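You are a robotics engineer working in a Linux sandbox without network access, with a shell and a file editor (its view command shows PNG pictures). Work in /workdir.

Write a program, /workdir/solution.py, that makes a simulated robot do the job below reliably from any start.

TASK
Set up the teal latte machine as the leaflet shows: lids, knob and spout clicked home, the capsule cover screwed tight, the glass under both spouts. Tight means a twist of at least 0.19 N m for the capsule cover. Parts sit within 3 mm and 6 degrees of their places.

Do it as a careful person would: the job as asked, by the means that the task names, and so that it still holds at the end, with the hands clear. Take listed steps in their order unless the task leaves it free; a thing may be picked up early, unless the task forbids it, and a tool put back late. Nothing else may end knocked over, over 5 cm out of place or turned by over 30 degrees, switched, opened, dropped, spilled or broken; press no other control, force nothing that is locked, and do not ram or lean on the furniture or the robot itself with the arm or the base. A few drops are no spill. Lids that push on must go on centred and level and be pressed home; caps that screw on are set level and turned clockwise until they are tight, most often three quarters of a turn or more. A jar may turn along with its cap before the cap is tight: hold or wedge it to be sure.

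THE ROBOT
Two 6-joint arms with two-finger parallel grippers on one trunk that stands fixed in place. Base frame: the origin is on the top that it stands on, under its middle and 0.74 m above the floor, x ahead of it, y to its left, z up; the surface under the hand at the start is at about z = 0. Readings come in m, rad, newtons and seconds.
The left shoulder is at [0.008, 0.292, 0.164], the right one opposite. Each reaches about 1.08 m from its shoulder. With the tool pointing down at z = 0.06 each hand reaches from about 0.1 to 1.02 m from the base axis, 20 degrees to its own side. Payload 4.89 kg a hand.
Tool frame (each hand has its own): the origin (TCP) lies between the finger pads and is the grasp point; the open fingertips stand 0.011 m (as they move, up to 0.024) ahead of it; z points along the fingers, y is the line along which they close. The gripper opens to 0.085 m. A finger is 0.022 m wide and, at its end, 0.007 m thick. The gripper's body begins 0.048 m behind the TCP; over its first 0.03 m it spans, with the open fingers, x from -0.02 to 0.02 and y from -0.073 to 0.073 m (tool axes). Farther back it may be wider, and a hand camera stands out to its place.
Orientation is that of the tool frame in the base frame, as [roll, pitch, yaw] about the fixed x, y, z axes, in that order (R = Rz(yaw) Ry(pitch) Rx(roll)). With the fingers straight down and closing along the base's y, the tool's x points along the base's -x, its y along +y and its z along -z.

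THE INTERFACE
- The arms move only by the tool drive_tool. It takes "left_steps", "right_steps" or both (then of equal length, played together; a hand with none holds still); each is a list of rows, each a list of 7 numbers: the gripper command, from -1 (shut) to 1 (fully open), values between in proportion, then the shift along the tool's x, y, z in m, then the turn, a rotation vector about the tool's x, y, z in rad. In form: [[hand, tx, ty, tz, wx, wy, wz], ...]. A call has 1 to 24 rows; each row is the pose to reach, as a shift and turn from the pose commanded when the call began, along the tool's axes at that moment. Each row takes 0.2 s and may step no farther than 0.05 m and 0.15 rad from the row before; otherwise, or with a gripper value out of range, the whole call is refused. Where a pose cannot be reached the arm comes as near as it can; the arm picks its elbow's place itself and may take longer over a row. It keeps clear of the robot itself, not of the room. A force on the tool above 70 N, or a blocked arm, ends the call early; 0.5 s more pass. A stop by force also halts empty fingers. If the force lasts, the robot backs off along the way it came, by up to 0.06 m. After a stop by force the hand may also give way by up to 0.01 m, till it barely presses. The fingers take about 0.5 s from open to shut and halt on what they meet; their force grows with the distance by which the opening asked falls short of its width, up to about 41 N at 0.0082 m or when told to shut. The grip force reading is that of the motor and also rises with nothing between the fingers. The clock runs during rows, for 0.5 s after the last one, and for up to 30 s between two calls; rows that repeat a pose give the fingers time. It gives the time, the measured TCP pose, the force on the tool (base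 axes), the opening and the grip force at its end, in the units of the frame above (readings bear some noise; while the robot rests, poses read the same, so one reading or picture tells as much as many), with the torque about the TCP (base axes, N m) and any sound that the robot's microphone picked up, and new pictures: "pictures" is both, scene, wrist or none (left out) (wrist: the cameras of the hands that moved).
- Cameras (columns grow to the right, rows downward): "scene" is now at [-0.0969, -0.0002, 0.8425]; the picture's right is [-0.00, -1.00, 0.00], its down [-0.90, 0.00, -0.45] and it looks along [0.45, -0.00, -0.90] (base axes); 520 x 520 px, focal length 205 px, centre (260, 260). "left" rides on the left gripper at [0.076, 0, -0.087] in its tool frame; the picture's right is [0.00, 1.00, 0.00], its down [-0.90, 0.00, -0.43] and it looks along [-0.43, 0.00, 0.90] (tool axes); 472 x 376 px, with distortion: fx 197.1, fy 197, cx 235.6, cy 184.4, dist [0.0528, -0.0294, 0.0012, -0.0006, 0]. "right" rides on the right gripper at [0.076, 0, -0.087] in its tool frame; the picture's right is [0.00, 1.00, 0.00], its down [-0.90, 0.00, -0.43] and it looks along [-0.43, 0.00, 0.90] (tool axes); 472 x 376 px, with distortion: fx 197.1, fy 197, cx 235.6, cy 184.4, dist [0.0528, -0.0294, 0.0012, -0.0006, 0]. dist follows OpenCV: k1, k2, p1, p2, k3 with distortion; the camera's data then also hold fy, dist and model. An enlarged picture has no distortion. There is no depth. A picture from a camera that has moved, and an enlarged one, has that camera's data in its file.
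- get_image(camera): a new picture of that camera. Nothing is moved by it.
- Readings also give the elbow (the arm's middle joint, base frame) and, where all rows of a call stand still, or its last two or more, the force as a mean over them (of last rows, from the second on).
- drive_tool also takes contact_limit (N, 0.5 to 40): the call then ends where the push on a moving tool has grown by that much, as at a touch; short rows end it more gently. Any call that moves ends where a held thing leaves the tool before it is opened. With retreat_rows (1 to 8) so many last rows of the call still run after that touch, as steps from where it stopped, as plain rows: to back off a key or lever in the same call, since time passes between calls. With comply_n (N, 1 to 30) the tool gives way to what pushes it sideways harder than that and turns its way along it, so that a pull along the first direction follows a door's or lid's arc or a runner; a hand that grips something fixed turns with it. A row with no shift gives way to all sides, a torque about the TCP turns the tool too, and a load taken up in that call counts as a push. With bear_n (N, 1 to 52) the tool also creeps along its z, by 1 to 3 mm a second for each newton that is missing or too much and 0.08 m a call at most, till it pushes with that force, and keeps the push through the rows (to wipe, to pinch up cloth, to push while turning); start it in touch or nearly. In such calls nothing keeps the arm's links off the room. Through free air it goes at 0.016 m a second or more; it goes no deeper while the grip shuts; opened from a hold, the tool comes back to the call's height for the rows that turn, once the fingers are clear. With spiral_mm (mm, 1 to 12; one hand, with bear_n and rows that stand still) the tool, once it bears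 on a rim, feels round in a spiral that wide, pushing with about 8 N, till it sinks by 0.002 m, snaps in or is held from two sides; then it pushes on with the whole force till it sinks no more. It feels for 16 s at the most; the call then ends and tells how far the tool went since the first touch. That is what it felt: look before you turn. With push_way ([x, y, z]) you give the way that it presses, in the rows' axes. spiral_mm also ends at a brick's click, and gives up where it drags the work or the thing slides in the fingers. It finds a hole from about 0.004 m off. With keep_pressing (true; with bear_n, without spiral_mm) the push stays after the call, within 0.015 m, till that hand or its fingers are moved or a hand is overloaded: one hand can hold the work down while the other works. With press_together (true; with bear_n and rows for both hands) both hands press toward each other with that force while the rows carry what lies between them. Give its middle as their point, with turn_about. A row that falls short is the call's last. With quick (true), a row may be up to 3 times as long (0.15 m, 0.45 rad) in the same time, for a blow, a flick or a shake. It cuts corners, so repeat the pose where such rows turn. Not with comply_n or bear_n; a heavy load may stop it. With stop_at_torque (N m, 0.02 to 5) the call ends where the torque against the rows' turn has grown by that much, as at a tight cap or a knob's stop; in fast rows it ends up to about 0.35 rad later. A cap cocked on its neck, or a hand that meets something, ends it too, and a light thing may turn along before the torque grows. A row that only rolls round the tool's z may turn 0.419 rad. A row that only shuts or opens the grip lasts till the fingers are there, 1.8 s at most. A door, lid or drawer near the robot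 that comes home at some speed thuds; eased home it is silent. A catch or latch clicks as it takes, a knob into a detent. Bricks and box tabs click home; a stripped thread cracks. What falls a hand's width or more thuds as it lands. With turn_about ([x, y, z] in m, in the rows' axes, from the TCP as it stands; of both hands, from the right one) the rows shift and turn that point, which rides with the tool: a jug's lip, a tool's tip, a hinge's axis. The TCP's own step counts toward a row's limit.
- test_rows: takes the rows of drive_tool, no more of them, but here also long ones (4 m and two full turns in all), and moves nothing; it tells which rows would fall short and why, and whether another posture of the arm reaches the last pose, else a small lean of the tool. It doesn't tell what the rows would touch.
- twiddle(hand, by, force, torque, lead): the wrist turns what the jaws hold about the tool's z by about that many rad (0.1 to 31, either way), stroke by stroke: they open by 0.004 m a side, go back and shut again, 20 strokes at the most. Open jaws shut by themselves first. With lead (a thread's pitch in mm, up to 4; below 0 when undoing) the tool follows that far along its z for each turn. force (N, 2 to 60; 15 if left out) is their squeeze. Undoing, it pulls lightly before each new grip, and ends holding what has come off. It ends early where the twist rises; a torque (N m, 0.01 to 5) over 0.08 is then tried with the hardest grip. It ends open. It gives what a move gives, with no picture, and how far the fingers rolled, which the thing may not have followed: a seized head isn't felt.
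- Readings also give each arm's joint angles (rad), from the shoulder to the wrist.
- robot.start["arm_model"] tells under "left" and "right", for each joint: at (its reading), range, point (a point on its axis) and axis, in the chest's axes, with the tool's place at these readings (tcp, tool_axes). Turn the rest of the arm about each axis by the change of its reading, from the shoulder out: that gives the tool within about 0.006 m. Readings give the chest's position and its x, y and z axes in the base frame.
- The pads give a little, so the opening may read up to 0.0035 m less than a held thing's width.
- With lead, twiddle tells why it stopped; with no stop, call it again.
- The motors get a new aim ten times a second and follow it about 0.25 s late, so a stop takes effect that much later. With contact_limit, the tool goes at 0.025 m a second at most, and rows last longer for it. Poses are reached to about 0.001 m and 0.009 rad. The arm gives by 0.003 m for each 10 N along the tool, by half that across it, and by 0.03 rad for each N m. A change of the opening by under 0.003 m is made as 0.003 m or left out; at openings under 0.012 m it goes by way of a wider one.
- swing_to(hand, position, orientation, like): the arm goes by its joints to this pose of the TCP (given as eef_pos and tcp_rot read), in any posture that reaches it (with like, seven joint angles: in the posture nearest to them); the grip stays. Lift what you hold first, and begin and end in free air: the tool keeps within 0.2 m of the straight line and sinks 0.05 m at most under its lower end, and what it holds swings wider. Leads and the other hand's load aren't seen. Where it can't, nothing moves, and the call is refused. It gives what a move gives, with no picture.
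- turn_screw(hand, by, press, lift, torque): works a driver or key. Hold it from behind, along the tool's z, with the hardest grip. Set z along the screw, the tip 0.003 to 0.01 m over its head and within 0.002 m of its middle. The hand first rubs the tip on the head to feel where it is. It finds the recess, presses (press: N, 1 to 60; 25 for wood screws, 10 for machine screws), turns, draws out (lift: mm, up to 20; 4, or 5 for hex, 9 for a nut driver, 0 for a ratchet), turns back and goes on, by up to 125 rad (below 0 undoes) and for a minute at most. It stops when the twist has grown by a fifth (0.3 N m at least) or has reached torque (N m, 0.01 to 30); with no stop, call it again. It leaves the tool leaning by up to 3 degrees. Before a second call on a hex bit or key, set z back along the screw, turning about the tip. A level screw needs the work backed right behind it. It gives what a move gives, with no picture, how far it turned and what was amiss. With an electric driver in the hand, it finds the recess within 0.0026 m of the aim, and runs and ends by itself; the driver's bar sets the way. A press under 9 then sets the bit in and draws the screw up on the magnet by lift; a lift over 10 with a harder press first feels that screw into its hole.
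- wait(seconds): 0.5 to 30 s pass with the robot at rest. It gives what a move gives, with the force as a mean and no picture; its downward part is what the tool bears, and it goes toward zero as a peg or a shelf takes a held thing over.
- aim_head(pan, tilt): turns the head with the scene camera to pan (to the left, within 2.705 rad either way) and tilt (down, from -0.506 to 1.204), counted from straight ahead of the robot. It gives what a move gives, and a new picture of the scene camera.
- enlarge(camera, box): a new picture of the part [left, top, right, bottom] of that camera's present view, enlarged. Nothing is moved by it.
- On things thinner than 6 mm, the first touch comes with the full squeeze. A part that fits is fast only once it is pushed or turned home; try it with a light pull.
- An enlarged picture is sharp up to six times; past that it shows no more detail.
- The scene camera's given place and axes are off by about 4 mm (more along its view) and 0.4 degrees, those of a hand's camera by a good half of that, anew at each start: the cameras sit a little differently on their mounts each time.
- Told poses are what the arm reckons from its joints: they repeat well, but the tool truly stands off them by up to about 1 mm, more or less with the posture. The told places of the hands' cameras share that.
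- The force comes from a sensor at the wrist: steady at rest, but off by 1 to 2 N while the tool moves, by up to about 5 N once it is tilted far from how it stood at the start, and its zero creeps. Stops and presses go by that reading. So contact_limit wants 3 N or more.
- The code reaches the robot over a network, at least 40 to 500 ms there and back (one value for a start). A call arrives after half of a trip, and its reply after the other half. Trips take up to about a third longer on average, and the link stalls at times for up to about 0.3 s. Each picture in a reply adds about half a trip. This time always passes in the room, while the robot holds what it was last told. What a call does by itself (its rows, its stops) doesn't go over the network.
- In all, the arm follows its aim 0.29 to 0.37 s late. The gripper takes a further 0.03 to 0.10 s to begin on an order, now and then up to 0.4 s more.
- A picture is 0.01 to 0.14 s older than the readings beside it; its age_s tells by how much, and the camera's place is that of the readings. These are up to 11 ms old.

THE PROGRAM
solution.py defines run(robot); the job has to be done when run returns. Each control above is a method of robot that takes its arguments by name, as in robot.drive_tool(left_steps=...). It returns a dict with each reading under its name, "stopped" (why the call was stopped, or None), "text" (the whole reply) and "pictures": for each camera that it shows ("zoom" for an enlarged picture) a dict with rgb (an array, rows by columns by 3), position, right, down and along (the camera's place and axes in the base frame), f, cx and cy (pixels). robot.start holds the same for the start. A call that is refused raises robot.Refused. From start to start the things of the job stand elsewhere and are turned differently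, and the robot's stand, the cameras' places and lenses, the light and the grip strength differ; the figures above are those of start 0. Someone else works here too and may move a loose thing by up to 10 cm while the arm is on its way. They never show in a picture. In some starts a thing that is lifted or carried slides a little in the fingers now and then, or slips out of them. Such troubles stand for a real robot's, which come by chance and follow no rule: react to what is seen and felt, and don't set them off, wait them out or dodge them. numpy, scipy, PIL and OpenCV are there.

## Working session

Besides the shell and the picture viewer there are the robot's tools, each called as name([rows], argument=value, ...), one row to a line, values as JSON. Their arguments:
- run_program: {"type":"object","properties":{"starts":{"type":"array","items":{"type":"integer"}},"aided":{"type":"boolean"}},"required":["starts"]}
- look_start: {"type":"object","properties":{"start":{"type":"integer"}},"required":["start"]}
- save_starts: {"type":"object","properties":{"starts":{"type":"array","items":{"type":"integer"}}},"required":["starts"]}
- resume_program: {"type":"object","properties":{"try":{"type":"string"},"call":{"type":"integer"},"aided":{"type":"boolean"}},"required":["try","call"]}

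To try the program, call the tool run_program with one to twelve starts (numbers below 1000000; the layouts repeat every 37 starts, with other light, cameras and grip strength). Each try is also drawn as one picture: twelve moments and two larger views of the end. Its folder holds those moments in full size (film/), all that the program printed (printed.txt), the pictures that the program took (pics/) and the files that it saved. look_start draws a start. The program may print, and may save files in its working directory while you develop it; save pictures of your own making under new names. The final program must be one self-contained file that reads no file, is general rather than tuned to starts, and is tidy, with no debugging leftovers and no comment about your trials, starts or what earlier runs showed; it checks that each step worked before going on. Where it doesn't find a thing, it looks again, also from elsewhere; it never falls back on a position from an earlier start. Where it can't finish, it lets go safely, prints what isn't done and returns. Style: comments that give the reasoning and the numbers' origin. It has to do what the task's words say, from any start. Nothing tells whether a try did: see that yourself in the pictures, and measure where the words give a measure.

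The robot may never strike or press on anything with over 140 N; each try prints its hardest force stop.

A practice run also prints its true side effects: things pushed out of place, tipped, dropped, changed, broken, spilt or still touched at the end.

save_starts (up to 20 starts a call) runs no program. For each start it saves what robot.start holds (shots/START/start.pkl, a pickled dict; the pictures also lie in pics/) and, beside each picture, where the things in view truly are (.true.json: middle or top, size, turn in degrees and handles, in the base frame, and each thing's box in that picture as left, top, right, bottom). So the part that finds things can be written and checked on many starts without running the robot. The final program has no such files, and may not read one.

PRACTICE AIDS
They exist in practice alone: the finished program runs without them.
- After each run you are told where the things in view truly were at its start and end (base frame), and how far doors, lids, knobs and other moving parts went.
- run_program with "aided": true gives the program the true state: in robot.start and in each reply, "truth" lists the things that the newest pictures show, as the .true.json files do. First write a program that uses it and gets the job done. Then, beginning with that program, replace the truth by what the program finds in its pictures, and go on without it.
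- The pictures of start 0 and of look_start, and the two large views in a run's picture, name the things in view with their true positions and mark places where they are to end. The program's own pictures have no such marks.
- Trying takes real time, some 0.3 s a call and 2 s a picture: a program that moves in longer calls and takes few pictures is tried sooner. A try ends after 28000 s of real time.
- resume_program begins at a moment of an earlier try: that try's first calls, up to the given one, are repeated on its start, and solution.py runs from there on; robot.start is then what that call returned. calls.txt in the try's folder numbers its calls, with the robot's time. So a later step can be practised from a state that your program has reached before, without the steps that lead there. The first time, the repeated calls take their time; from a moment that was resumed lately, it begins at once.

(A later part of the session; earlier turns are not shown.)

```bash
cd /workdir && cat src/d_view.py src/e_find.py
```

```text
# ----------------------------------------------------- pictures and fitting

# What an edge counts that is out of sight: about as much as one that meets something by chance.
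UNSEEN = .25
CHANCE = np.random.default_rng(0)


class View:
    """An enlarged picture, which has no distortion, with its camera.

    'told' is the camera's pose as the robot reckons it; 'mount' (shared by all views of
    that camera) holds the correction for how it really sits. What may hide an edge is listed in
    'places' (the things, as far as they are known), in 'screens' (the hands, as shape and
    pose) and in 'balls' (the arms, as x, y, z and radius).
    """

    def __init__(self, picture, told, mount, places, screens, balls):
        self.rgb, self.size = picture['rgb'], np.array(picture['rgb'].shape[1::-1])
        self.f, self.centre = picture['f'], np.array([picture['cx'], picture['cy']]) - .5
        self.told, self.mount, self.places, self.screens, self.balls = told, mount, places, screens, balls
        self._slopes = {}

    @property
    def pose(self):
        return self.told @ nudge(self.mount)

    def shrunk(self, factor):
        cx, cy = (self.centre + .5) * factor
        rgb = cv2.resize(self.rgb, None, fx=factor, fy=factor, interpolation=cv2.INTER_AREA)
        return View(dict(rgb=rgb, f=self.f * factor, cx=cx, cy=cy),
                    self.told, self.mount, self.places, self.screens, self.balls)

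    def pixels(self, in_camera):
        return in_camera[..., :2] / np.maximum(in_camera[..., 2:], 1e-3) * self.f + self.centre

    def project(self, points):
        return self.pixels(apply(inv(self.pose), points))

    def inside(self, pixels, border=3):
        return ((pixels > border) & (pixels < self.size - 1 - border)).all(-1)

    def tints(self, blur, black):
        """Log brightness, log(red / green) and log(blue / green): alike in light and in shade.

        'black' is added first, to keep the grain of dark places down.
        """
        light = cv2.GaussianBlur(np.log(self.rgb.astype(np.float32) + black), (0, 0), blur)
        return np.dstack([light.mean(2), light[..., ::2] - light[..., 1:2]])

    def slopes(self, blur):
        """The tints' gradients at this blur, along x and then along y, each in units of its own grain."""
        if blur not in self._slopes:
            image = self.tints(blur, 25)
            gx, gy = cv2.Sobel(image, -1, 1, 0), cv2.Sobel(image, -1, 0, 1)
            grain = np.percentile(np.hypot(gx[::3, ::3], gy[::3, ::3]), 35, axis=(0, 1))
            grain = np.float32(math.sqrt(3) * np.maximum(grain, np.array([.012, .004, .004]) / blur))
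            self._slopes[blur] = np.dstack([gx / grain, gy / grain])
        return self._slopes[blur]

    def crests(self):
        """For each of eight directions, how firm an edge across it lies within a pixel or two."""
        gx, gy = np.dsplit(self.slopes(1.2), 2)
        xx, xy, yy = (gx * gx).sum(2), (gx * gy).sum(2), (gy * gy).sum(2)
        out = np.zeros((8, *xx.shape), np.float32)
        for k in range(8):
            c, s = math.cos(k * math.pi / 8), math.sin(k * math.pi / 8)
            strength = np.sqrt(np.maximum(3 * (c * c * xx + 2 * c * s * xy + s * s * yy) - 2 * (xx + yy), 0))
            crest = firmness(strength) * (strength > .92 * cv2.dilate(strength, None))
            out[k] = cv2.blur(cv2.dilate(crest, None), (3, 3))
        out[:, [0, -1]] = out[:, :, [0, -1]] = UNSEEN
        return out

    def roughly_met(self, in_camera, normals, weight):
        """The share of these edge samples that lie on a crest, for each row of their points in the camera's frame."""
        column, row = np.clip(np.rint(self.pixels(np.float32(in_camera))), 0, self.size - 1).astype(int).T
        direction = np.rint(np.arctan2(normals[:, 1], normals[:, 0]) * 8 / math.pi).astype(int) % 8
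        return weight @ self.crests[direction[:, None], row, column] / weight.sum()

    def response(self, pixels, normals, tone, blur, faint):
        """How strong an edge across these normals is at these pixels (rows by columns).

        A faint edge is averaged over five places along it, which halves the grain.
        """
        steps = [normals[..., ::-1] * (k, -k) for k in ((-6, -3, 0, 3, 6) if faint else (0,))]
        g = sum(cv2.remap(self.slopes(blur), (pixels + step).astype(np.float32), None, cv2.INTER_LINEAR)
                for step in steps) * (.4 if faint else 1)
        nx, ny = normals[..., :1], normals[..., 1:]
        across = g[..., :3] * nx + g[..., 3:] * ny
        along = g[..., 3:] * nx - g[..., :3] * ny
        strength = np.sqrt(np.maximum((across ** 2 - 2 * along ** 2).sum(-1), 0))
        return np.where(tone * across.sum(-1) < 0, 0, strength)

    def hidden(self, in_camera, own=None):
        """Which of these points of the camera's frame lie behind something other than their own shape."""
        pose = self.pose
        middles, rays = apply(inv(pose), self.balls[:, :3]), unit(in_camera)
        along = rays @ middles.T
        hidden = ((along > 0) & (along < np.linalg.norm(in_camera, axis=1)[:, None])
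                  & ((middles ** 2).sum(1) - along ** 2 < self.balls[:, 3] ** 2)).any(1)
        for screen, place in self.screens + [(thing.shape, place) for thing, place in self.places.items()]:
            if screen.solids and screen.solids is not getattr(own, 'solids', None) and not hidden.all():
                there = inv(place) @ pose
                hidden[~hidden] = screen.hides(apply(there, in_camera[~hidden]), there[:3, 3], 1.2 * MM)
        return hidden

    def facing(self, shape, seen):
        """The samples of a shape that face the camera; their points in its frame, normals in the picture, weights.

        'seen' is the shape's pose in the camera's frame.
        """
        s = shape.samples[shape.shown(inv(seen)[:3, 3])]
        points = apply(seen, s[:, :3])
        step = self.pixels(apply(seen, s[:, :3] + 1e-4 * s[:, 3:6])) - self.pixels(points)
        # An edge that runs towards the camera is foreshortened, and counts for less.
        share = np.minimum(np.linalg.norm(step, axis=1) * np.abs(points[:, 2]) / self.f / 1e-4, 1)
        # So do marks on a face that is seen at a grazing angle, since they crowd together.
        squarely = np.abs((unit(points) @ seen[:3, :3] * s[:, 6:9]).sum(1))
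        share *= np.where((s[:, 6:9] == s[:, 9:12]).all(1), np.minimum(squarely / .3, 1), 1)
        keep = share > .25
        return s[keep], points[keep], unit(step[keep])[:, ::-1] * (1, -1), (share * s[:, 14])[keep]

    def edges(self, shape, seen):
        """Those of the facing samples that show in the picture; their pixels, normals, depths and weights."""
        s, points, normals, weight = self.facing(shape, seen)
        pixels = self.pixels(points)
        keep = self.inside(pixels) & (points[:, 2] > .03)
        keep[keep] = ~self.hidden(points[keep], shape)
        return s[keep], pixels[keep], normals[keep], points[keep, 2], weight[keep]


def firmness(strength):
    """0 for grain, towards 1 for any true edge: strong edges must not outvote faint ones."""
    return strength ** 2 / (strength ** 2 + 9)


def match(view, shape, seen, reach):
    """Pair each edge sample with the likeliest edge of the picture within reach (m) of it."""
    s, pixels, normals, depth, weight = view.edges(shape, seen)
    if len(s) < 4:
        return None
    scale = view.f / np.median(depth)
    span = max(2.5, reach * scale)
    offsets = np.linspace(-span, span, 2 * min(30, int(2 * span)) + 1)
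    probe = pixels[:, None] + normals[:, None] * offsets[:, None]
    strength = view.response(probe, normals[:, None], s[:, 13:14], 1.2 if span < 12 else 2., shape.clear)
    left, middle, right = strength[:, :-2], strength[:, 1:-1], strength[:, 2:]
    merit = ((middle >= left) & (middle > right)) * firmness(middle) * middle ** .25
    merit = merit * np.exp(-(offsets[1:-1] / span) ** 2 * 1.5)
    row, best = np.arange(len(s)), merit.argmax(1)
    a, b, c = left[row, best], middle[row, best], right[row, best]
    peak = np.clip((a - c) / np.minimum(2 * (a - 2 * b + c), -1e-6), -.5, .5)
    offset = offsets[best + 1] + peak * (offsets[1] - offsets[0])
    return dict(points=s[:, :3], normals=normals, found=pixels + normals * offset[:, None],
                metres=depth / view.f, full=weight, offset=offset,
                weight=weight * firmness(b) * (merit[row, best] > 0))


def fit(terms, start, spread, reaches=(4, 2.5, 1.5, 1, .7, .7)):
    """Move the parameters till the shapes' edges lie on those of the pictures.

    terms: (view, shape, function from the parameters to the shape's pose in the camera's
    frame). spread: how far each parameter is expected to be from its start. reaches: the
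    shrinking search width, in mm. Gives the parameters, the share of the edges that were
    met, and the standard errors.
    """
    start, spread = np.array(start, float), np.array(spread, float)
    x = start.copy()
    error = spread
    for reach in reaches:
        pairs = [(view, seen, match(view, shape, seen(x), reach * MM)) for view, shape, seen in terms]
        pairs = [pair for pair in pairs if pair[2]]
        if not pairs:
            return x, 0., spread

        def gaps(x):
            return np.concatenate([((view.pixels(apply(seen(x), m['points'])) - m['found'])
                                    * m['normals']).sum(1) * m['metres'] for view, seen, m in pairs])

        weight, full, metres = (np.concatenate([m[key] for _, _, m in pairs])
                                for key in ('weight', 'full', 'metres'))
        gap = gaps(x)
        slope = np.array([(gaps(x + step) - gap) / 1e-3 for step in np.diag(spread * 1e-3)]).T
        # Neighbouring samples err together, hence the generous 0.6 mm for each.
        noise = np.maximum(.6 * MM, metres)
        here, change = (x - start) / spread, np.zeros(len(x))
        for _ in range(6):
            width = np.maximum(reach * .3 * MM, .6 * metres)
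            w = weight / (1 + ((gap + slope @ change) / width) ** 2) ** 2 / noise ** 2
            normal = slope.T @ (slope * w[:, None]) + np.eye(len(x))
            change = -np.linalg.solve(normal, slope.T @ (w * gap) + here)
        x = x + change * spread
        error = np.sqrt(np.diag(np.linalg.inv(normal))) * spread
    met = np.exp(-(gaps(x) / np.maximum(.7 * MM, 1.3 * metres)) ** 2)
    return x, float((weight * met).sum() / full.sum()), error


def support(views, shape, pose, reach):
    """The share of a shape's edges that have an edge of the pictures within reach (m)."""
    matches = [m for m in (match(view, shape, inv(view.pose) @ pose, reach) for view in views) if m]
    near = sum(m['weight'] @ np.exp(-(m['offset'] * m['metres'] / reach) ** 2) for m in matches)
    return near / sum(m['full'].sum() for m in matches) if matches else 0.


def refit(views, shape, pose, spread, reaches=(5, 3, 2, 1.2, .8, .8), about=None):
    """A shape's pose by these views, and the share of its edges that they show there.

    The spread counts in the shape's own frame, or in the frame 'about'.
    """
    about = pose if about is None else about
    rest = inv(about) @ pose
    terms = [(view, shape, lambda x, seen=inv(view.pose) @ about: seen @ nudge(x) @ rest) for view in views]
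    x, met, _ = fit(terms, np.zeros(6), spread, reaches)
    return about @ nudge(x) @ rest, met


def visible(view, shape, pose):
    """The share of a shape's edges, of those that face the camera, that nothing hides or cuts off."""
    seen = inv(view.pose) @ pose
    return len(view.edges(shape, seen)[0]) / max(1, len(view.facing(shape, seen)[0]))


def hunt(view, shape, pose, spread, about):
    """The few shifts and turns, of thousands within this spread, that bring most of a shape's edges together."""
    s, _, normals, depth, weight = view.edges(shape, inv(view.pose) @ pose)
    if len(s) < 8:
        return []
    some = np.s_[::1 + len(s) // 100]
    points, seen = apply(inv(about) @ pose, s[some, :3]), inv(view.pose) @ about
    best = np.zeros((1, 6))
    # Each round scatters less widely round the best of the last, and looks at a finer picture (pixels to the mm).
    for scatter, fineness, kept in ((1, .7, 24), (.3, 1, 14), (.12, 1.6, 6)):
        coarse = view.shrunk(min(1., fineness / MM * np.median(depth) / view.f))
        tries = np.vstack([best, (best[:, None] + CHANCE.normal(0, scatter, (len(best), 4000 // len(best), 6))).reshape(-1, 6)])
        steps = tries * spread
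        moved = points @ Rotation.from_rotvec(-steps[:, 3:]).as_matrix() + steps[:, None, :3]
        merits = coarse.roughly_met(apply(seen, moved), normals[some], weight[some]) - .003 * (tries ** 2).sum(1)
        chosen = []
        for _ in range(kept):
            chosen.append(merits.argmax())
            merits[((moved[:, ::5] - moved[chosen[-1], ::5]) ** 2).sum(2).mean(1) < (2 * MM) ** 2] = -1
        best = tries[chosen]
    return best * spread


def seek(view, shape, pose, near, far, about=None):
    """A shape's pose by a sharp view, and the share of its edges met.

    It is expected within the spread 'near' of this pose, but may lie anywhere within 'far'. A plain fit would
    then settle on a neighbouring edge, such as the grid's next slot or a shadow's rim.
    """
    about = pose if about is None else about

    def shown(there):
        return view.edges(shape, inv(view.pose) @ there)[4].sum() + 1

    def worth(found, met):
        """Nothing is gained by hiding edges, and of two fits that are alike the nearer is the likelier."""
        stray = np.linalg.norm(apply(found, shape.hull) - apply(pose, shape.hull), axis=1).mean()
        return UNSEEN + (met - UNSEEN) * min(1., shown(found) / shown(pose)) - 5 * stray

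    plain = refit([view], shape, pose, near, (2.5, 1.5, 1, .8, .8), about)
    rivals = [refit([view], shape, about @ nudge(x) @ inv(about) @ pose, np.maximum(near, far / 3), (1.5, 1, .8, .8),
                    about @ nudge(x)) for x in hunt(view, shape, pose, far, about)]
    return max([plain] + rivals, key=lambda result: worth(*result) + .04 * (result is plain))


# ---------------------------------------------------------- finding things

# The job's share of the bench, in cells of 1 cm.
CELLS = np.array([(x, y, 0) for x in np.arange(-.03, .7, .01) for y in np.arange(-.54, .63, .01)])
# Hues as log(red / green) and log(blue / green), less those of the bench's top in the same
# picture. That takes out the light and the camera's colour cast.
HUES = [('bench', 0, 0), ('clear', .03, .06), ('grey', .15, .12), ('cream', .19, .02), ('teal', -.3, .15),
        ('teal', -.1, .16), ('brown', .36, -.23), ('brown', .58, -.45), ('purple', .6, .85)]
# The merit of a right guess is 0.5 to 0.8; a wrong one gets near that only on another thing, which that then claims.
FOUND = .45
# How far a first guess may be off: shift (m) and turn (rad), the camera's own errors included.
GUESSED = np.array([5 * MM, 5 * MM, 1.5 * MM, .3 * DEG, .3 * DEG, 4 * DEG])
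# The same for a thing seen by a camera whose mount is known: on the bench, and stuck in a hole or a seat.
ON_BENCH = np.array([4 * MM, 4 * MM, .7 * MM, .15 * DEG, .15 * DEG, 3 * DEG])
STUCK = np.array([3 * MM, 3 * MM, .7 * MM, 1.5 * DEG, 1.5 * DEG, 3 * DEG])


def without(places, *things):
    return {thing: pose for thing, pose in places.items() if thing not in things}


def at(image, pixels):
    return image[np.rint(pixels[:, 1]).astype(int), np.rint(pixels[:, 0]).astype(int)]


class Search:
    """One view, made ready for trying a thing at many places: its hues, and its edges where nothing known shows."""

    def __init__(self, view):
        # The tolerances below, which count in pixels, suit at most 0.9 of them to the millimetre.
        sight = np.r_[(view.size / 2 - view.centre) / view.f, 1]
        scale = view.f * max(-sight @ view.pose[2, :3], .3) / view.pose[2, 3]
        self.view = view = view.shrunk(min(1., 900 / scale))
        self.cells = CELLS[clearance(CELLS + 3 * MM * UP, without(view.places, BENCH)) > 8 * MM]
        self.open = self.unexplained()
        hues = view.tints(1.2, 8)[..., 1:]
        bare = at(hues, self.showing(0)[1])
        bare = bare[::1 + len(bare) // 400]
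        # The bench's top has one hue all over, so that is the commonest.
        alike = np.linalg.norm(bare[:, None] - bare, axis=2) < .03
        bench = np.median(bare[alike[alike.sum(1).argmax()]], 0) if len(bare) else 0
        self.hue = self.open * np.argmin([((hues - bench - np.float32(hue[1:])) ** 2).sum(2) for hue in HUES], 0)
        view.crests[:, ~self.open] = UNSEEN

    def unexplained(self):
        """The pixels that show neither the robot nor a thing that is known."""
        view = self.view
        columns, rows = view.size // 4
        grid = (np.dstack(np.meshgrid(range(columns), range(rows))).reshape(-1, 2) + .5) * view.size / (columns, rows)
        rays = np.c_[(grid - view.centre) / view.f, np.ones(len(grid))]
        depths = view.pose[2, 3] / np.maximum(-rays @ view.pose[2, :3], .2)
        free = np.uint8(~view.hidden(rays * depths[:, None])).reshape(rows, columns)
        free = cv2.resize(free, tuple(view.size), interpolation=cv2.INTER_NEAREST) > 0
        free[[0, -1]] = free[:, [0, -1]] = False
        return free

    def showing(self, height):
        """The points at this height over the free cells that show in the view, with their pixels and depths."""
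        points = self.cells + height * UP
        in_camera = apply(inv(self.view.pose), points)
        pixels = self.view.pixels(in_camera)
        keep = self.view.inside(pixels) & (in_camera[:, 2] > .05)
        keep[keep] = at(self.open, pixels[keep])
        return points[keep], pixels[keep], in_camera[keep, 2]

    def blobs(self, thing, height, radius):
        """The points at this height where a patch of about the thing's size has its colours, the likeliest first."""
        points, pixels, depths = self.showing(height)
        sums = cv2.integral(np.uint8(np.isin(self.hue, [k for k, hue in enumerate(HUES) if hue[0] in thing.colours])))

        def share(reach):
            half = np.maximum(reach * self.view.f / depths, 1.5)[:, None]
            low, high = (np.clip(np.rint(pixels + side * half), 0, self.view.size) for side in (-1, 1))
            a, b, c, d = (at(sums, np.c_[x[:, 0], y[:, 1]]) for x in (low, high) for y in (low, high))
            return (a - b - c + d) / (high - low).prod(1)

        # A wall has the colour all round, a part only in the middle.
        merits = share(.45 * radius) + share(.8 * radius) - 1.5 * share(2 * radius)
        for _ in range(6):
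            if merits.max(initial=0) < .3:
                return
            best = points[merits.argmax()]
            yield best
            merits[np.linalg.norm(points - best, axis=1) < max(.8 * radius, .025)] = 0

    def guesses(self, thing, rest, yaws, spot=None):
        """(share of its edges that are roughly met, pose) for a thing that rests in this way, the best first.

        It is tried round this spot, or else wherever its colours show.
        """
        hull = apply(rest, thing.shape.hull)
        middle = (hull.min(0) + hull.max(0)) / 2
        radius = np.hypot(*(hull - middle)[:, :2].T).max()
        step, reach = max(2.5 * MM, radius / 40), max(.02, .5 * radius)
        steps = np.arange(-reach, reach + MM, step)
        camera, out = inv(self.view.pose), []
        offsets = np.array([(x, y, 0) for x in steps for y in steps])
        for blob in self.blobs(thing, middle[2], radius) if spot is None else [spot]:
            best = 0, None
            for yaw in np.arange(yaws[0], yaws[1] + 1e-3, min(2.2 * step / radius, 20 * DEG)):
                pose = standing(*blob[:2], yaw) @ shift(-middle[0], -middle[1]) @ rest
                _, points, normals, weight = self.view.facing(thing.shape, camera @ pose)
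                some = np.s_[::1 + len(points) // 80]
                met = self.view.roughly_met(points[some] + (offsets @ camera[:3, :3].T)[:, None], normals[some], weight[some])
                best = max(best, (met.max(), shift(*offsets[met.argmax()]) @ pose), key=lambda guess: guess[0])
            out.append(best)
        return sorted(out, key=lambda guess: -guess[0])


def judge(views, thing, pose):
    """A thing's pose by the best of these views, the share of its edges that they meet, and how much they show.

    The last is 1 for each sharp view of the whole thing.
    """
    shares = np.array([visible(view, thing.shape, pose) for view in views])
    # A view is sharp with 0.8 pixels to the millimetre, or with 40 across the thing.
    scales = np.array([view.f / norm(view.pose[:3, 3] - pose[:3, 3]) for view in views])
    weights = shares ** 2 * np.minimum(1, scales * max(1 / 800, thing.radius / 60))
    best = [k for k in np.argsort(-weights)[:3] if shares[k] > .4]
    if not best:
        return pose, 0., 0.
    fits = [refit([views[k]], thing.shape, pose, GUESSED, (max(7, 60 * thing.radius), 5, 3, 2, 1.2)) for k in best]
    # The thing itself stands on what it was thought to stand on.
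    found = shift(*fits[0][0][:2, 3] - pose[:2, 3]) @ pose
    found[:3, :3] = turn(z=yaw_of(fits[0][0] @ inv(pose)))[:3, :3] @ pose[:3, :3]
    return found, np.average([met for _, met in fits], weights=weights[best]), weights[best].sum()


def merit(met, shown):
    """The share of a thing's edges that are met, drawn towards chance where little of it shows."""
    return (met * shown + UNSEEN * .2) / (shown + .2)


def candidates(things, views):
    """(merit, thing, pose) for all that looks like one of these things, the best first."""
    guesses, judged = [], []
    for search in map(Search, views):
        for thing in things:
            for rest, yaws in thing.rests:
                guesses += [(rough, thing, pose) for rough, pose in search.guesses(thing, rest, yaws)[:3] if rough > .3]
    for _, thing, pose in sorted(guesses, key=lambda guess: -guess[0]):
        if not any(other is thing and alike(thing, pose, found) for _, other, found in judged):
            found, met, shown = judge(views, thing, pose)
            judged.append((merit(met, shown), thing, found))
    return sorted(judged, key=lambda candidate: -candidate[0])


def locate(view, thing, pose):
    """A thing's pose by a sharp view, from a guess up to 12 mm off, and the share of its edges met.

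    A fit may settle on a neighbouring edge, such as the grid's next slot or a shadow's rim. So it is
    begun anew from the shifts over the bench that bring most edges together.
    """
    spread, level = ON_BENCH if on_bench(thing, pose) else STUCK, shift(*pose[:3, 3])
    fits = [refit([view], thing.shape, pose, spread, about=level)]
    pose, camera = fits[0][0], inv(view.pose)
    s, _, normals, _, weight = view.edges(thing.shape, camera @ pose)
    if len(s) < 8:
        return pose, 0.
    steps = np.arange(-16, 17) * .75 * MM
    offsets = np.array([(x, y, 0) for x in steps for y in steps])
    pixels = view.pixels(apply(camera @ pose, s[:, :3]) + (offsets @ camera[:3, :3].T)[:, None])
    met = firmness(view.response(pixels, normals[None], s[:, 13], 1.2, thing.shape.clear)) @ weight
    for _ in range(3):
        best = shift(*offsets[met.argmax()])
        fits.append(refit([view], thing.shape, best @ pose, spread, (1.5, 1, .8, .8), best @ level))
        met[np.linalg.norm(offsets - best[:3, 3], axis=1) < 2 * MM] = 0
    return max(fits, key=lambda fit: fit[1])


def identify(view, things, hunch):
    """(merit, thing, pose) for the one of these things that best explains a sharp view of a hunch's place."""
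    points = apply(hunch[1], hunch[0].shape.hull)
    search, spot = Search(view), (points.min(0) + points.max(0)) / 2
    guesses = sorted(((rough, thing, pose) for thing in things for rest, yaws in thing.rests
                      for rough, pose in search.guesses(thing, rest, yaws, spot)), key=lambda guess: -guess[0])
    rivals = []
    for thing, pose in [hunch] + [guess[1:] for guess in guesses[:5]]:
        pose, met = locate(view, thing, pose)
        if vacant(thing, pose, view.places):
            rivals.append((merit(met, visible(view, thing.shape, pose) ** 2), thing, pose))
    return max(rivals, key=lambda rival: rival[0], default=(0, *hunch))


def alike(thing, a, b):
    step = inv(a) @ b
    return norm(step[:3, 3]) < 5 * MM and lean_of(step) < .2 and abs(wrap(yaw_of(step), thing.period or 1e-9)) < .1


def on_bench(thing, pose):
    return thing.shape.heights(pose)[0] < 3.5 * MM


def vacant(thing, pose, places):
    """Whether none of these things stands on the bench where this one would."""
    points = np.vstack([thing.shape.hull, [frame[:3, 3] for frame, _ in thing.shape.blocks]])
    others = {other: there for other, there in without(places, BENCH, ROOM).items() if on_bench(other, there)}
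    return not on_bench(thing, pose) or clearance(apply(pose, points), others).min() > -3 * MM
```

```bash
cd /workdir && cat src/f_arm.py src/g_cell.py
```

```text
# ------------------------------------------------------------------- arms

class Arm:
    """The kinematics of one arm, elbow up, with the lengths of robot.start['arm_model'].

    The left arm is the mirror image of the right one, so both are worked out as a right arm.
    """
    UPPER, FORE, SHOULDER, ASIDE, WRIST, TOOL = .425, .392, .164, .134, .1, .2421
    # The joints' ranges less a reserve, and off the stretched elbow and the flat wrist, where small steps
    # of the tool ask for large ones of the joints. A tighter elbow would fold the wrist onto the shoulder.
    LOW = np.array([-2.9, -1.6, .3, -1.05, .4, -2.97])
    HIGH = np.array([2.9, 1.9, 2.74, 4.65, 2.74, 2.97])
    # Radii of the balls of links(): column, shoulder, upper arm, elbow, forearm, wrist.
    RADII = np.repeat([.078, .066, .058, .066, .048, .05], [3, 3, 6, 4, 6, 8])

    def __init__(self, base):
        self.mirror = np.array([1., -np.sign(base[1]), 1.])
        self.base = np.array([base[0], -abs(base[1]), self.SHOULDER])

    @staticmethod
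    def _plane(pan):
        return np.c_[np.cos(pan), np.sin(pan), 0 * pan], np.c_[-np.sin(pan), np.cos(pan), 0 * pan]

    def solve(self, poses):
        """Joint angles for each of these tool poses; NaN where there are none."""
        poses = np.reshape(poses, (-1, 4, 4))
        x, z, tcp = (poses[:, :3, k] * self.mirror for k in (0, 2, 3))
        wrist = tcp - self.TOOL * z - self.base
        with np.errstate(invalid='ignore'):
            pan = np.arctan2(wrist[:, 1], wrist[:, 0]) - np.arcsin(self.ASIDE / np.hypot(*wrist[:, :2].T))
            ahead, side = self._plane(pan)
            link = unit(np.cross(z, side))
            end = wrist - self.WRIST * link
            far, high = (end * ahead).sum(1), end[:, 2]
            elbow = np.arccos((far ** 2 + high ** 2 - self.UPPER ** 2 - self.FORE ** 2) / (2 * self.UPPER * self.FORE))
            lift = np.arctan2(far, high) - np.arctan2(self.FORE * np.sin(elbow), self.UPPER + self.FORE * np.cos(elbow))
            pitch = lift + elbow + math.pi / 2 - np.arctan2((link * ahead).sum(1), link[:, 2])
            roll = np.arctan2((x * np.cross(link, z)).sum(1), -(x * link).sum(1))
            joints = np.c_[pan, lift, elbow, wrap(pitch - 1.8) + 1.8, np.arccos((z * side).sum(1)), roll]
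        joints[~((joints > self.LOW) & (joints < self.HIGH)).all(1)] = np.nan
        return joints

    def links(self, joints):
        """The tool poses, and the middles of the balls that fill the links, for these joints."""
        pan, lift, elbow, pitch, swing, roll = np.reshape(joints, (-1, 6)).T
        ahead, side = self._plane(pan)

        def leaning(angle):
            return np.sin(angle)[:, None] * ahead + np.cos(angle)[:, None] * UP

        upper, fore = self.UPPER * leaning(lift), self.FORE * leaning(lift + elbow)
        link = leaning(lift + elbow + math.pi / 2 - pitch)
        z = np.cos(swing)[:, None] * side + np.sin(swing)[:, None] * np.cross(side, link)
        x = np.sin(roll)[:, None] * np.cross(link, z) - np.cos(roll)[:, None] * link
        end = upper + fore + self.ASIDE * side
        wrist = end + self.WRIST * link
        balls = ([0 * side + UP * d for d in (-.13, -.06, .01)] + [side * d for d in (.07, .115, .158)]
                 + [upper * k / 7 + .138 * side for k in range(1, 7)] + [upper + side * d for d in (.158, .11, .06, .01)]
                 + [upper + fore * k / 7 + .007 * side for k in range(1, 7)]
                 + [end - side * d for d in (.145, .095, .05)] + [end + link * d for d in (-.02, .04)]
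                 + [wrist + z * d for d in (-.02, .02, .05)])
        poses = np.tile(np.eye(4), (len(pan), 1, 1))
        x, z = x * self.mirror, z * self.mirror
        poses[:, :3] = np.dstack([x, np.cross(z, x), z, (self.base + wrist) * self.mirror + self.TOOL * z])
        return poses, (self.base + np.stack(balls, 1)) * self.mirror


def carried(poses, points):
    """These points of the tool frame, for each of the poses."""
    return points[:, :3] @ poses[:, :3, :3].transpose(0, 2, 1) + poses[:, None, :3, 3]


def block_gaps(points, frame, size):
    """Distance from each point to a block with rounded upright corners; negative inside."""
    local = np.abs((points - frame[:3, 3]) @ frame[:3, :3]) - size[:3]
    x, y, z = local[..., 0] + size[3], local[..., 1] + size[3], local[..., 2]
    side = np.hypot(np.maximum(x, 0), np.maximum(y, 0)) + np.minimum(np.maximum(x, y), 0) - size[3]
    return np.hypot(np.maximum(side, 0), np.maximum(z, 0)) + np.minimum(np.maximum(side, z), 0)


def blocks_of(places):
    return [(pose @ frame, size) for thing, pose in places.items() for frame, size in thing.shape.blocks]


def clearance(points, places):
    """Distance from each point to the nearest of these things."""
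    return np.min([np.ones(points.shape[:-1])] + [block_gaps(points, *block) for block in blocks_of(places)], axis=0)


def ball_gaps(middles, radii, others, other_radii):
    """The least gap between two sets of balls, for each row."""
    squares = ((middles ** 2).sum(-1)[..., None] + (others ** 2).sum(-1)[..., None, :]
               - 2 * middles @ np.swapaxes(others, -1, -2))
    return (np.sqrt(np.maximum(squares, 0)) - radii[:, None] - other_radii).min((-1, -2))


def small_steps(postures):
    return np.vstack([np.linspace(a, b, 2 + int(np.abs(b - a).max() / .025)) for a, b in zip(postures, postures[1:])])


class Space:
    """The room that one arm has, among the things at their places and beside the other arm."""
    FAR = .05

    def __init__(self, arm, places, other, other_joints):
        """With other_joints None, the other arm counts only with its fixed column."""
        self.arm = arm
        self.blocks = blocks_of(places)
        poses, links = other.links(np.zeros(6) if other_joints is None else other_joints)
        body = hand_balls(.085)[1]
        count = 3 if other_joints is None else None
        self.other = np.vstack([links[0], carried(poses, body)[0], poses[0, :3, 3]])[:count]
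        # The robot itself refuses to come close to its other arm.
        self.other_radii = np.r_[other.RADII, body[:, 3], .055][:count] + .02
        # The shoulder sweeps low round the column. No way leads past a tall thing that stands there.
        swings = np.arange(-100, 101) * .025
        shoulders = arm.links(np.outer(arm.joints[0] + swings, (1, 0, 0, 0, 0, 0)))[1][:, 3:6]
        gaps = (clearance(shoulders, places) - arm.RADII[3:6]).min(1)
        blocked = swings[gaps < min(6 * MM, gaps[100] - MM)]
        self.pans = arm.joints[0] + np.r_[blocked[blocked < 0].max(initial=-9), blocked[blocked > 0].min(initial=9)]

    def gaps(self, joints, width, load=None, landing=False):
        """The least free distance (FAR at the most, -1 out of reach) in each posture.

        load is (part, its pose in the tool). In landing, the fingers may come down close to
        what lies under them. The links, whose balls are rough, get 4 mm on top.
        """
        joints = np.reshape(joints, (-1, 6))
        gaps = np.full(len(joints), -1.)
        valid = np.isfinite(joints).all(1) & (joints[:, 0] > self.pans[0]) & (joints[:, 0] < self.pans[1])
        if not valid.any():
            return gaps
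        poses, links = self.arm.links(joints[valid])
        fingers, body = hand_balls(round(width, 3))
        if load:
            hull = apply(load[1], load[0].shape.hull)
            fingers = np.vstack([fingers, np.c_[hull, np.full(len(hull), 2 * MM)]])
        groups = [(links[:, 6:], self.arm.RADII[6:] + 4 * MM, False),
                  (carried(poses, body), body[:, 3], False), (carried(poses, fingers), fingers[:, 3], landing)]
        least = np.full(len(poses), self.FAR)
        for middles, radii, lands in groups:
            least = np.minimum(least, ball_gaps(middles, radii, self.other, self.other_radii))
            centre, lowest = middles.mean(1), (middles[..., 2] - radii).min(1)
            extent = (np.linalg.norm(middles - centre[:, None], axis=2) + radii).max(1)
            for frame, size in self.blocks:
                rows = block_gaps(centre, frame, size) - extent < least
                if lands:
                    rows &= lowest < frame[2, 3] + np.abs(frame[2, :3]) @ size[:3] - MM
                if rows.any():
                    least[rows] = np.minimum(least[rows], (block_gaps(middles[rows], frame, size) - radii).min(1))
        for middles, radii, _ in groups[1:]:
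            least = np.minimum(least, ball_gaps(middles, radii, links[:, :20], self.arm.RADII[:20] + .01))
        folded = ball_gaps(links[:, 22:], self.arm.RADII[22:], links[:, :12], self.arm.RADII[:12] + .022)
        gaps[valid] = np.minimum(least, folded)
        return gaps

    def line_gaps(self, lines, width):
        """The least gap along each of these chains of tool poses, which lead to a part or away from it."""
        joints = self.arm.solve(lines).reshape(len(lines), -1, 6)
        # A jump of a joint means that the wrist would have to unwind on the way.
        joints[~(np.abs(np.diff(joints, axis=1)).max((1, 2), initial=0) < 1)] = np.nan
        return self.gaps(joints, width, landing=True).reshape(len(lines), -1).min(1)

    def route(self, start, goal, width, load=None, floor=0.):
        """Joint angles, in small steps, of a free way between two postures; or None.

        The lowest way straight over the things, and over the floor, comes first: a load that
        slips then falls least far.
        """
        ends = np.array([start, goal])
        if not np.isfinite(ends).all():
            return None
        tight = self.gaps(ends, width, load) - 1.5 * MM
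        poses = self.arm.links(ends)[0]

        def free(postures):
            """Away from its ends a way keeps 20 mm clear of everything."""
            away = np.linalg.norm(self.arm.links(postures)[0][:, None, :3, 3] - poses[:, :3, 3], axis=2)
            needed = np.minimum(.02, (tight + .1 * np.maximum(away - .03, 0)).min(1))
            return self.gaps(postures, width, load) >= needed

        def climb(end, height):
            """The postures up from one end; a tilted hand may first draw back from under something."""
            pose = poses[end]
            rise = max(0, height - pose[2, 3]) * UP
            back = -.05 * unit(pose[:3, 2] * (1, 1, 0)) + min(.02, rise[2]) * UP
            for first in (rise / 4, back):
                way = np.vstack([ends[end], self.arm.solve([shift(*first + (rise - first[2] * UP) * k / 3) @ pose
                                                            for k in range(4)])])
                if np.isfinite(way).all() and free(small_steps(way)).all():
                    return way
            return ends[end:end + 1]

        for height in np.arange(max(floor, poses[:, 2, 3].min()), .56, .04):
            way = small_steps([*climb(0, height), *climb(1, height)[::-1]])
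            if free(way[::4]).all() and free(way).all():
                return way
        return self.roam([list(climb(end, .3)) for end in (0, 1)], free)

    def roam(self, stems, free):
        """Grow a tree of free ways from each stem, towards chance postures, till the two meet."""
        chance = np.random.default_rng(0)
        trees = [[stem[:k + 1] for k in range(len(stem))] for stem in stems]

        def grow(tree, target):
            way = min(tree, key=lambda way: norm((way[-1] - target) * (1, 1, 1, .5, .5, .2)))
            steps = small_steps([way[-1], target])
            count = int(np.argmin(np.r_[free(steps), False]))
            if count == len(steps) or count > 4:
                tree.append(way + [steps[-1 if count == len(steps) else count - 3]])
            return count == len(steps)

        for attempt in range(200):
            stray = chance.normal(0, (.4, .35, .45, .25, .25, .6))
            # The wrist makes up for shoulder and elbow, so that the hand stays about as level as it is.
            stray[3] += stray[1] + stray[2]
            target = stems[0][-1] + (stems[1][-1] - stems[0][-1]) * chance.uniform() + stray
            first, second = trees[::1 if attempt % 2 else -1]
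            grow(first, np.clip(target, self.arm.LOW + .1, self.arm.HIGH - .1))
            if grow(second, first[-1][-1]):
                way, kept = trees[0][-1] + trees[1][-1][::-1], [0]
                while kept[-1] < len(way) - 1:
                    kept.append(next(k for k in range(len(way) - 1, kept[-1], -1)
                                     if k == kept[-1] + 1 or free(small_steps([way[kept[-1]], way[k]])).all()))
                return small_steps([way[k] for k in kept])
        return None


# -------------------------------------------------------------- the robot

class Trouble(Exception):
    """A step has not worked; the text tells what was seen or felt."""


class Hand(Arm):
    """An arm with its latest readings, its camera, and what it holds: (part, its pose in the tool)."""

    def __init__(self, side, start):
        super().__init__(start['arm_model'][side]['point'][0])
        self.side = side
        self.opening = .085
        self.load = None
        self.read(start)
        self.camera = Camera(start['pictures'][side], self.pose)

    def read(self, reply):
        self.pose = shift(*reply[self.side + '_eef_pos'])
        self.pose[:3, :3] = Rotation.from_euler('xyz', reply[self.side + '_tcp_rot']).as_matrix()
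        self.joints = np.delete(reply[self.side + '_joint angles'], 2)
        self.width = float(np.clip(reply[self.side + '_gripper_width'], 0, .085))
        self.force = np.array(reply[self.side + '_contact_force'], float)

    @property
    def load_pose(self):
        return self.pose @ self.load[1]

    def carrying_to(self, pose):
        """The tool pose that brings the load to this pose."""
        return pose @ inv(self.load[1])


class Camera:
    """A camera's lens and whole picture, and how it rides on its carrier: as told, and the correction to that."""

    def __init__(self, picture, carrier):
        self.whole = {key: picture[key] for key in ('rgb', 'f', 'cx', 'cy')}
        told = shift(*picture['position'])
        told[:3, :3] = Rotation.from_matrix(np.transpose([picture[k] for k in ('right', 'down', 'along')])).as_matrix()
        self.on_carrier = inv(carrier) @ told
        self.mount = np.zeros(6)


def eased(length):
    """Stops from 0 to 1 along a way that is this many full steps long, slower at both ends.

    The last stop comes twice: the arm lags by a third of a second, and readings are wanted at rest.
    """
    speeds = [min(1., .35 * (k + 1)) for k in range(int(length / 2) + 3)]
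    count = next(n for n in range(1, len(speeds) + 1) if 2 * sum(speeds[:n]) >= length)
    steps = np.array(speeds[:count] + speeds[count - 1::-1] + [0])
    return np.cumsum(steps) / steps.sum()


class Cell:
    """The robot, and where the things are thought to be."""

    def __init__(self, robot):
        self.robot = robot
        self.hands = [Hand('left', robot.start), Hand('right', robot.start)]
        self.scene = Camera(robot.start['pictures']['scene'], np.eye(4))
        self.places = {BENCH: np.eye(4), MAST: np.eye(4)}
        self.seated = []
        # (thing, pose) for where a missing thing may be: still to be looked at, and looked at in vain.
        self.hunches, self.tried = [], []
        # Where to search first. The arms' feet hide most from the scene camera.
        self.trail = [hand.base * hand.mirror for hand in self.hands]
        self.clicked = False
        # After one hard stop, every move is made slowly and ends at a touch.
        self.wary = False

    def call(self, control, **arguments):
        try:
            reply = getattr(self.robot, control)(**arguments)
        except self.robot.Refused as refusal:
            raise Trouble(f'{control} was refused: {refusal}') from refusal
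        for hand in self.hands:
            if hand.side + '_eef_pos' in reply:
                hand.read(reply)
        self.clicked |= 'snap' in reply['text']
        self.wary |= 'passed its limit' in str(reply['stopped'])
        for hand in self.hands:
            # Shut on a load, the fingers stand some 8 mm wider than they are asked to.
            gone = 'left the tool' in str(reply['stopped']) and hand.side + '_steps' in arguments
            if hand.load and (gone or hand.width < hand.opening + MM):
                part, pose, hand.load = hand.load[0], hand.load_pose, None
                # It has fallen into its seat, if it was over that, or else onto the bench.
                seat = self.places.get(part.host, shift(x=9)) @ part.seat
                over = norm(seat[:2, 3] - pose[:2, 3]) < .03
                self.lose(part, standing(*pose[:2, 3], yaw_of(pose), over * seat[2, 3]))
                raise Trouble(f'the {part.name} has slipped out of the fingers')
        return reply

    def other(self, hand):
        return self.hands[hand is self.hands[0]]

    def missing(self):
        held = [hand.load[0] for hand in self.hands if hand.load]
        return [thing for thing in (MACHINE, BLOCK, *PARTS) if thing not in (*self.places, *self.seated, *held)]

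    def lose(self, thing, pose):
        """Give up a thing's place, with those of the parts on it, and search from this pose on."""
        stuck = [part for part in IN_BLOCK if part not in self.seated]
        for lost in (thing, *{MACHINE: self.seated, BLOCK: stuck}.get(thing, ())):
            self.places.pop(lost, None)
        self.hunches.append((thing, pose))
        self.trail = [pose[:3, 3]]

    def open_hunches(self):
        """The hunches that are still worth a look; the block's holes count among them."""
        holes = [(part, self.places[BLOCK] @ hole) for part, hole in IN_BLOCK.items() if BLOCK in self.places]
        return [(thing, pose) for thing, pose in holes + self.hunches
                if thing in self.missing() and vacant(thing, pose, self.places)
                and not any(other is thing and alike(thing, pose, there) for other, there in self.tried)]

    def with_seated(self, places):
        """Add to these places those of the parts that sit on the machine."""
        for part in self.seated:
            if part.host in places:
                places.setdefault(part, places[part.host] @ part.seat)
        return places

    def space(self, hand, beside=True):
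        """The hand's room among all that is known or suspected, with the other arm beside it or not."""
        places = self.with_seated({**dict(self.open_hunches()[::-1]), **self.places})
        return Space(hand, places, self.other(hand), self.other(hand).joints if beside else None)

    def drive(self, hand, poses, **options):
        """Play these tool poses as rows. Gives the last reply, at the first stop at the latest."""
        origin = hand.pose
        for first in range(0, len(poses), 24):
            steps = [inv(origin) @ pose for pose in poses[first:first + 24]]
            rows = [[hand.opening / .0425 - 1, *map(float, step[:3, 3]), *map(float, rotvec(step))] for step in steps]
            reply = self.call('drive_tool', **{hand.side + '_steps': rows}, **options)
            if reply['stopped']:
                break
            origin = origin @ steps[-1]
        return reply

    def line(self, hand, goal, step=.02, **options):
        """Go straight to the goal, by at most this step (m) a row."""
        way = inv(hand.pose) @ goal
        length = max(norm(way[:3, 3]) / step, norm(rotvec(way)) / .1)
        return self.drive(hand, [between(hand.pose, goal, share) for share in eased(length)], **options)

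    def go(self, hand, goal, step=.02, **options):
        """Go straight to the goal, where nothing should be in the way."""
        self.arrive(hand, goal, self.line(hand, goal, step, **(self.guard() | options)))

    def guard(self):
        """15 N is well above what the wrist's sensor is off by in a tilted, moving hand."""
        return dict(contact_limit=15) if self.wary else {}

    def arrive(self, hand, goal, reply):
        if reply['stopped']:
            raise Trouble(f'the {hand.side} hand was {reply["stopped"].split(";")[0]}')
        if norm(hand.pose[:3, 3] - goal[:3, 3]) > .01:
            raise Trouble(f'the {hand.side} hand fell short of its goal')

    def settle(self, hand, goal, point=(0, 0, 0), within=.2 * MM):
        """Work off what the joints' play leaves between the goal and this point of the tool."""
        for _ in range(4):
            if norm((apply(goal, point) - apply(hand.pose, point))[:2]) < within:
                break
            self.go(hand, goal)

    def jaws(self, hand, opening):
        hand.opening = float(np.clip(opening, 0, .085))
        self.drive(hand, [hand.pose] * 2)

    def route(self, hand, joints):
        """While a thing's place isn't known, the hand keeps above the tallest."""
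        return self.space(hand).route(hand.joints, joints, hand.width, hand.load, .25 * bool(self.missing()))

    def travel(self, hand, goal):
        """Go to this tool pose, or to these joint angles, by a way that is clear of everything."""
        joints = goal if goal.ndim == 1 else hand.solve(goal)[0]
        if np.abs(joints - hand.joints).max() < .01:
            return
        way = self.route(hand, joints)
        if way is None:
            raise Trouble(f'no free way for the {hand.side} hand')
        poses = hand.links(way)[0]
        # Rows may step 0.05 m and 0.15 rad; a load is carried more gently.
        lengths = [max(norm(b[:3, 3] - a[:3, 3]) / (.03 if hand.load else .04), norm(rotvec(inv(a) @ b)) / .125)
                   for a, b in zip(poses, poses[1:])]
        along = np.r_[0, np.cumsum(lengths)]
        stops = eased(along[-1]) * along[-1]
        rows = hand.links(np.transpose([np.interp(stops, along, q) for q in way.T]))[0]
        self.arrive(hand, poses[-1], self.drive(hand, rows, **self.guard()))

    def outlook(self, hand, joints=None, picture=None):
        """What this hand's camera (None: the scene camera) has in sight, as the arm stands or with these joints.

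        Without a picture it serves to work out what would show.
        """
        camera, carrier, shapes, balls = hand.camera if hand else self.scene, np.eye(4), [], []
        for each in self.hands:
            supposed = each is hand and joints is not None
            poses, links = each.links(joints if supposed else each.joints)
            pose = poses[0] if supposed else each.pose
            carrier = pose if each is hand else carrier
            balls.append(np.c_[links[0], each.RADII])
            shapes.append((hand_shape(round(each.width, 3)), pose))
            if each.load:
                shapes.append((each.load[0].shape, pose @ each.load[1]))
        return View(picture or camera.whole, carrier @ camera.on_carrier, camera.mount,
                    self.places, shapes, np.vstack(balls))

    def look(self, hand, points, margin=.012):
        """A picture by this hand's camera (None: the scene camera), enlarged to these points and a margin (m)."""
        view = self.outlook(hand)
        in_camera = apply(inv(view.pose), points)
        pixels, pad = view.pixels(in_camera), margin * view.f / max(in_camera[:, 2].min(), .05)
        low, high = np.clip(pixels.min(0) - pad, 0, view.size), np.clip(pixels.max(0) + pad, 0, view.size)
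        # Enlarging by more than six shows no more detail.
        span = view.size * np.clip(((high - low) / view.size).max(), 1 / 6, 1)
        corner = np.clip((low + high - span) / 2, 0, view.size - span)
        box = [int(round(edge)) for edge in (*corner, *(corner + span))]
        reply = self.call('enlarge', camera=hand.side if hand else 'scene', box=box)
        return self.outlook(hand, picture=reply['pictures']['zoom'])
```

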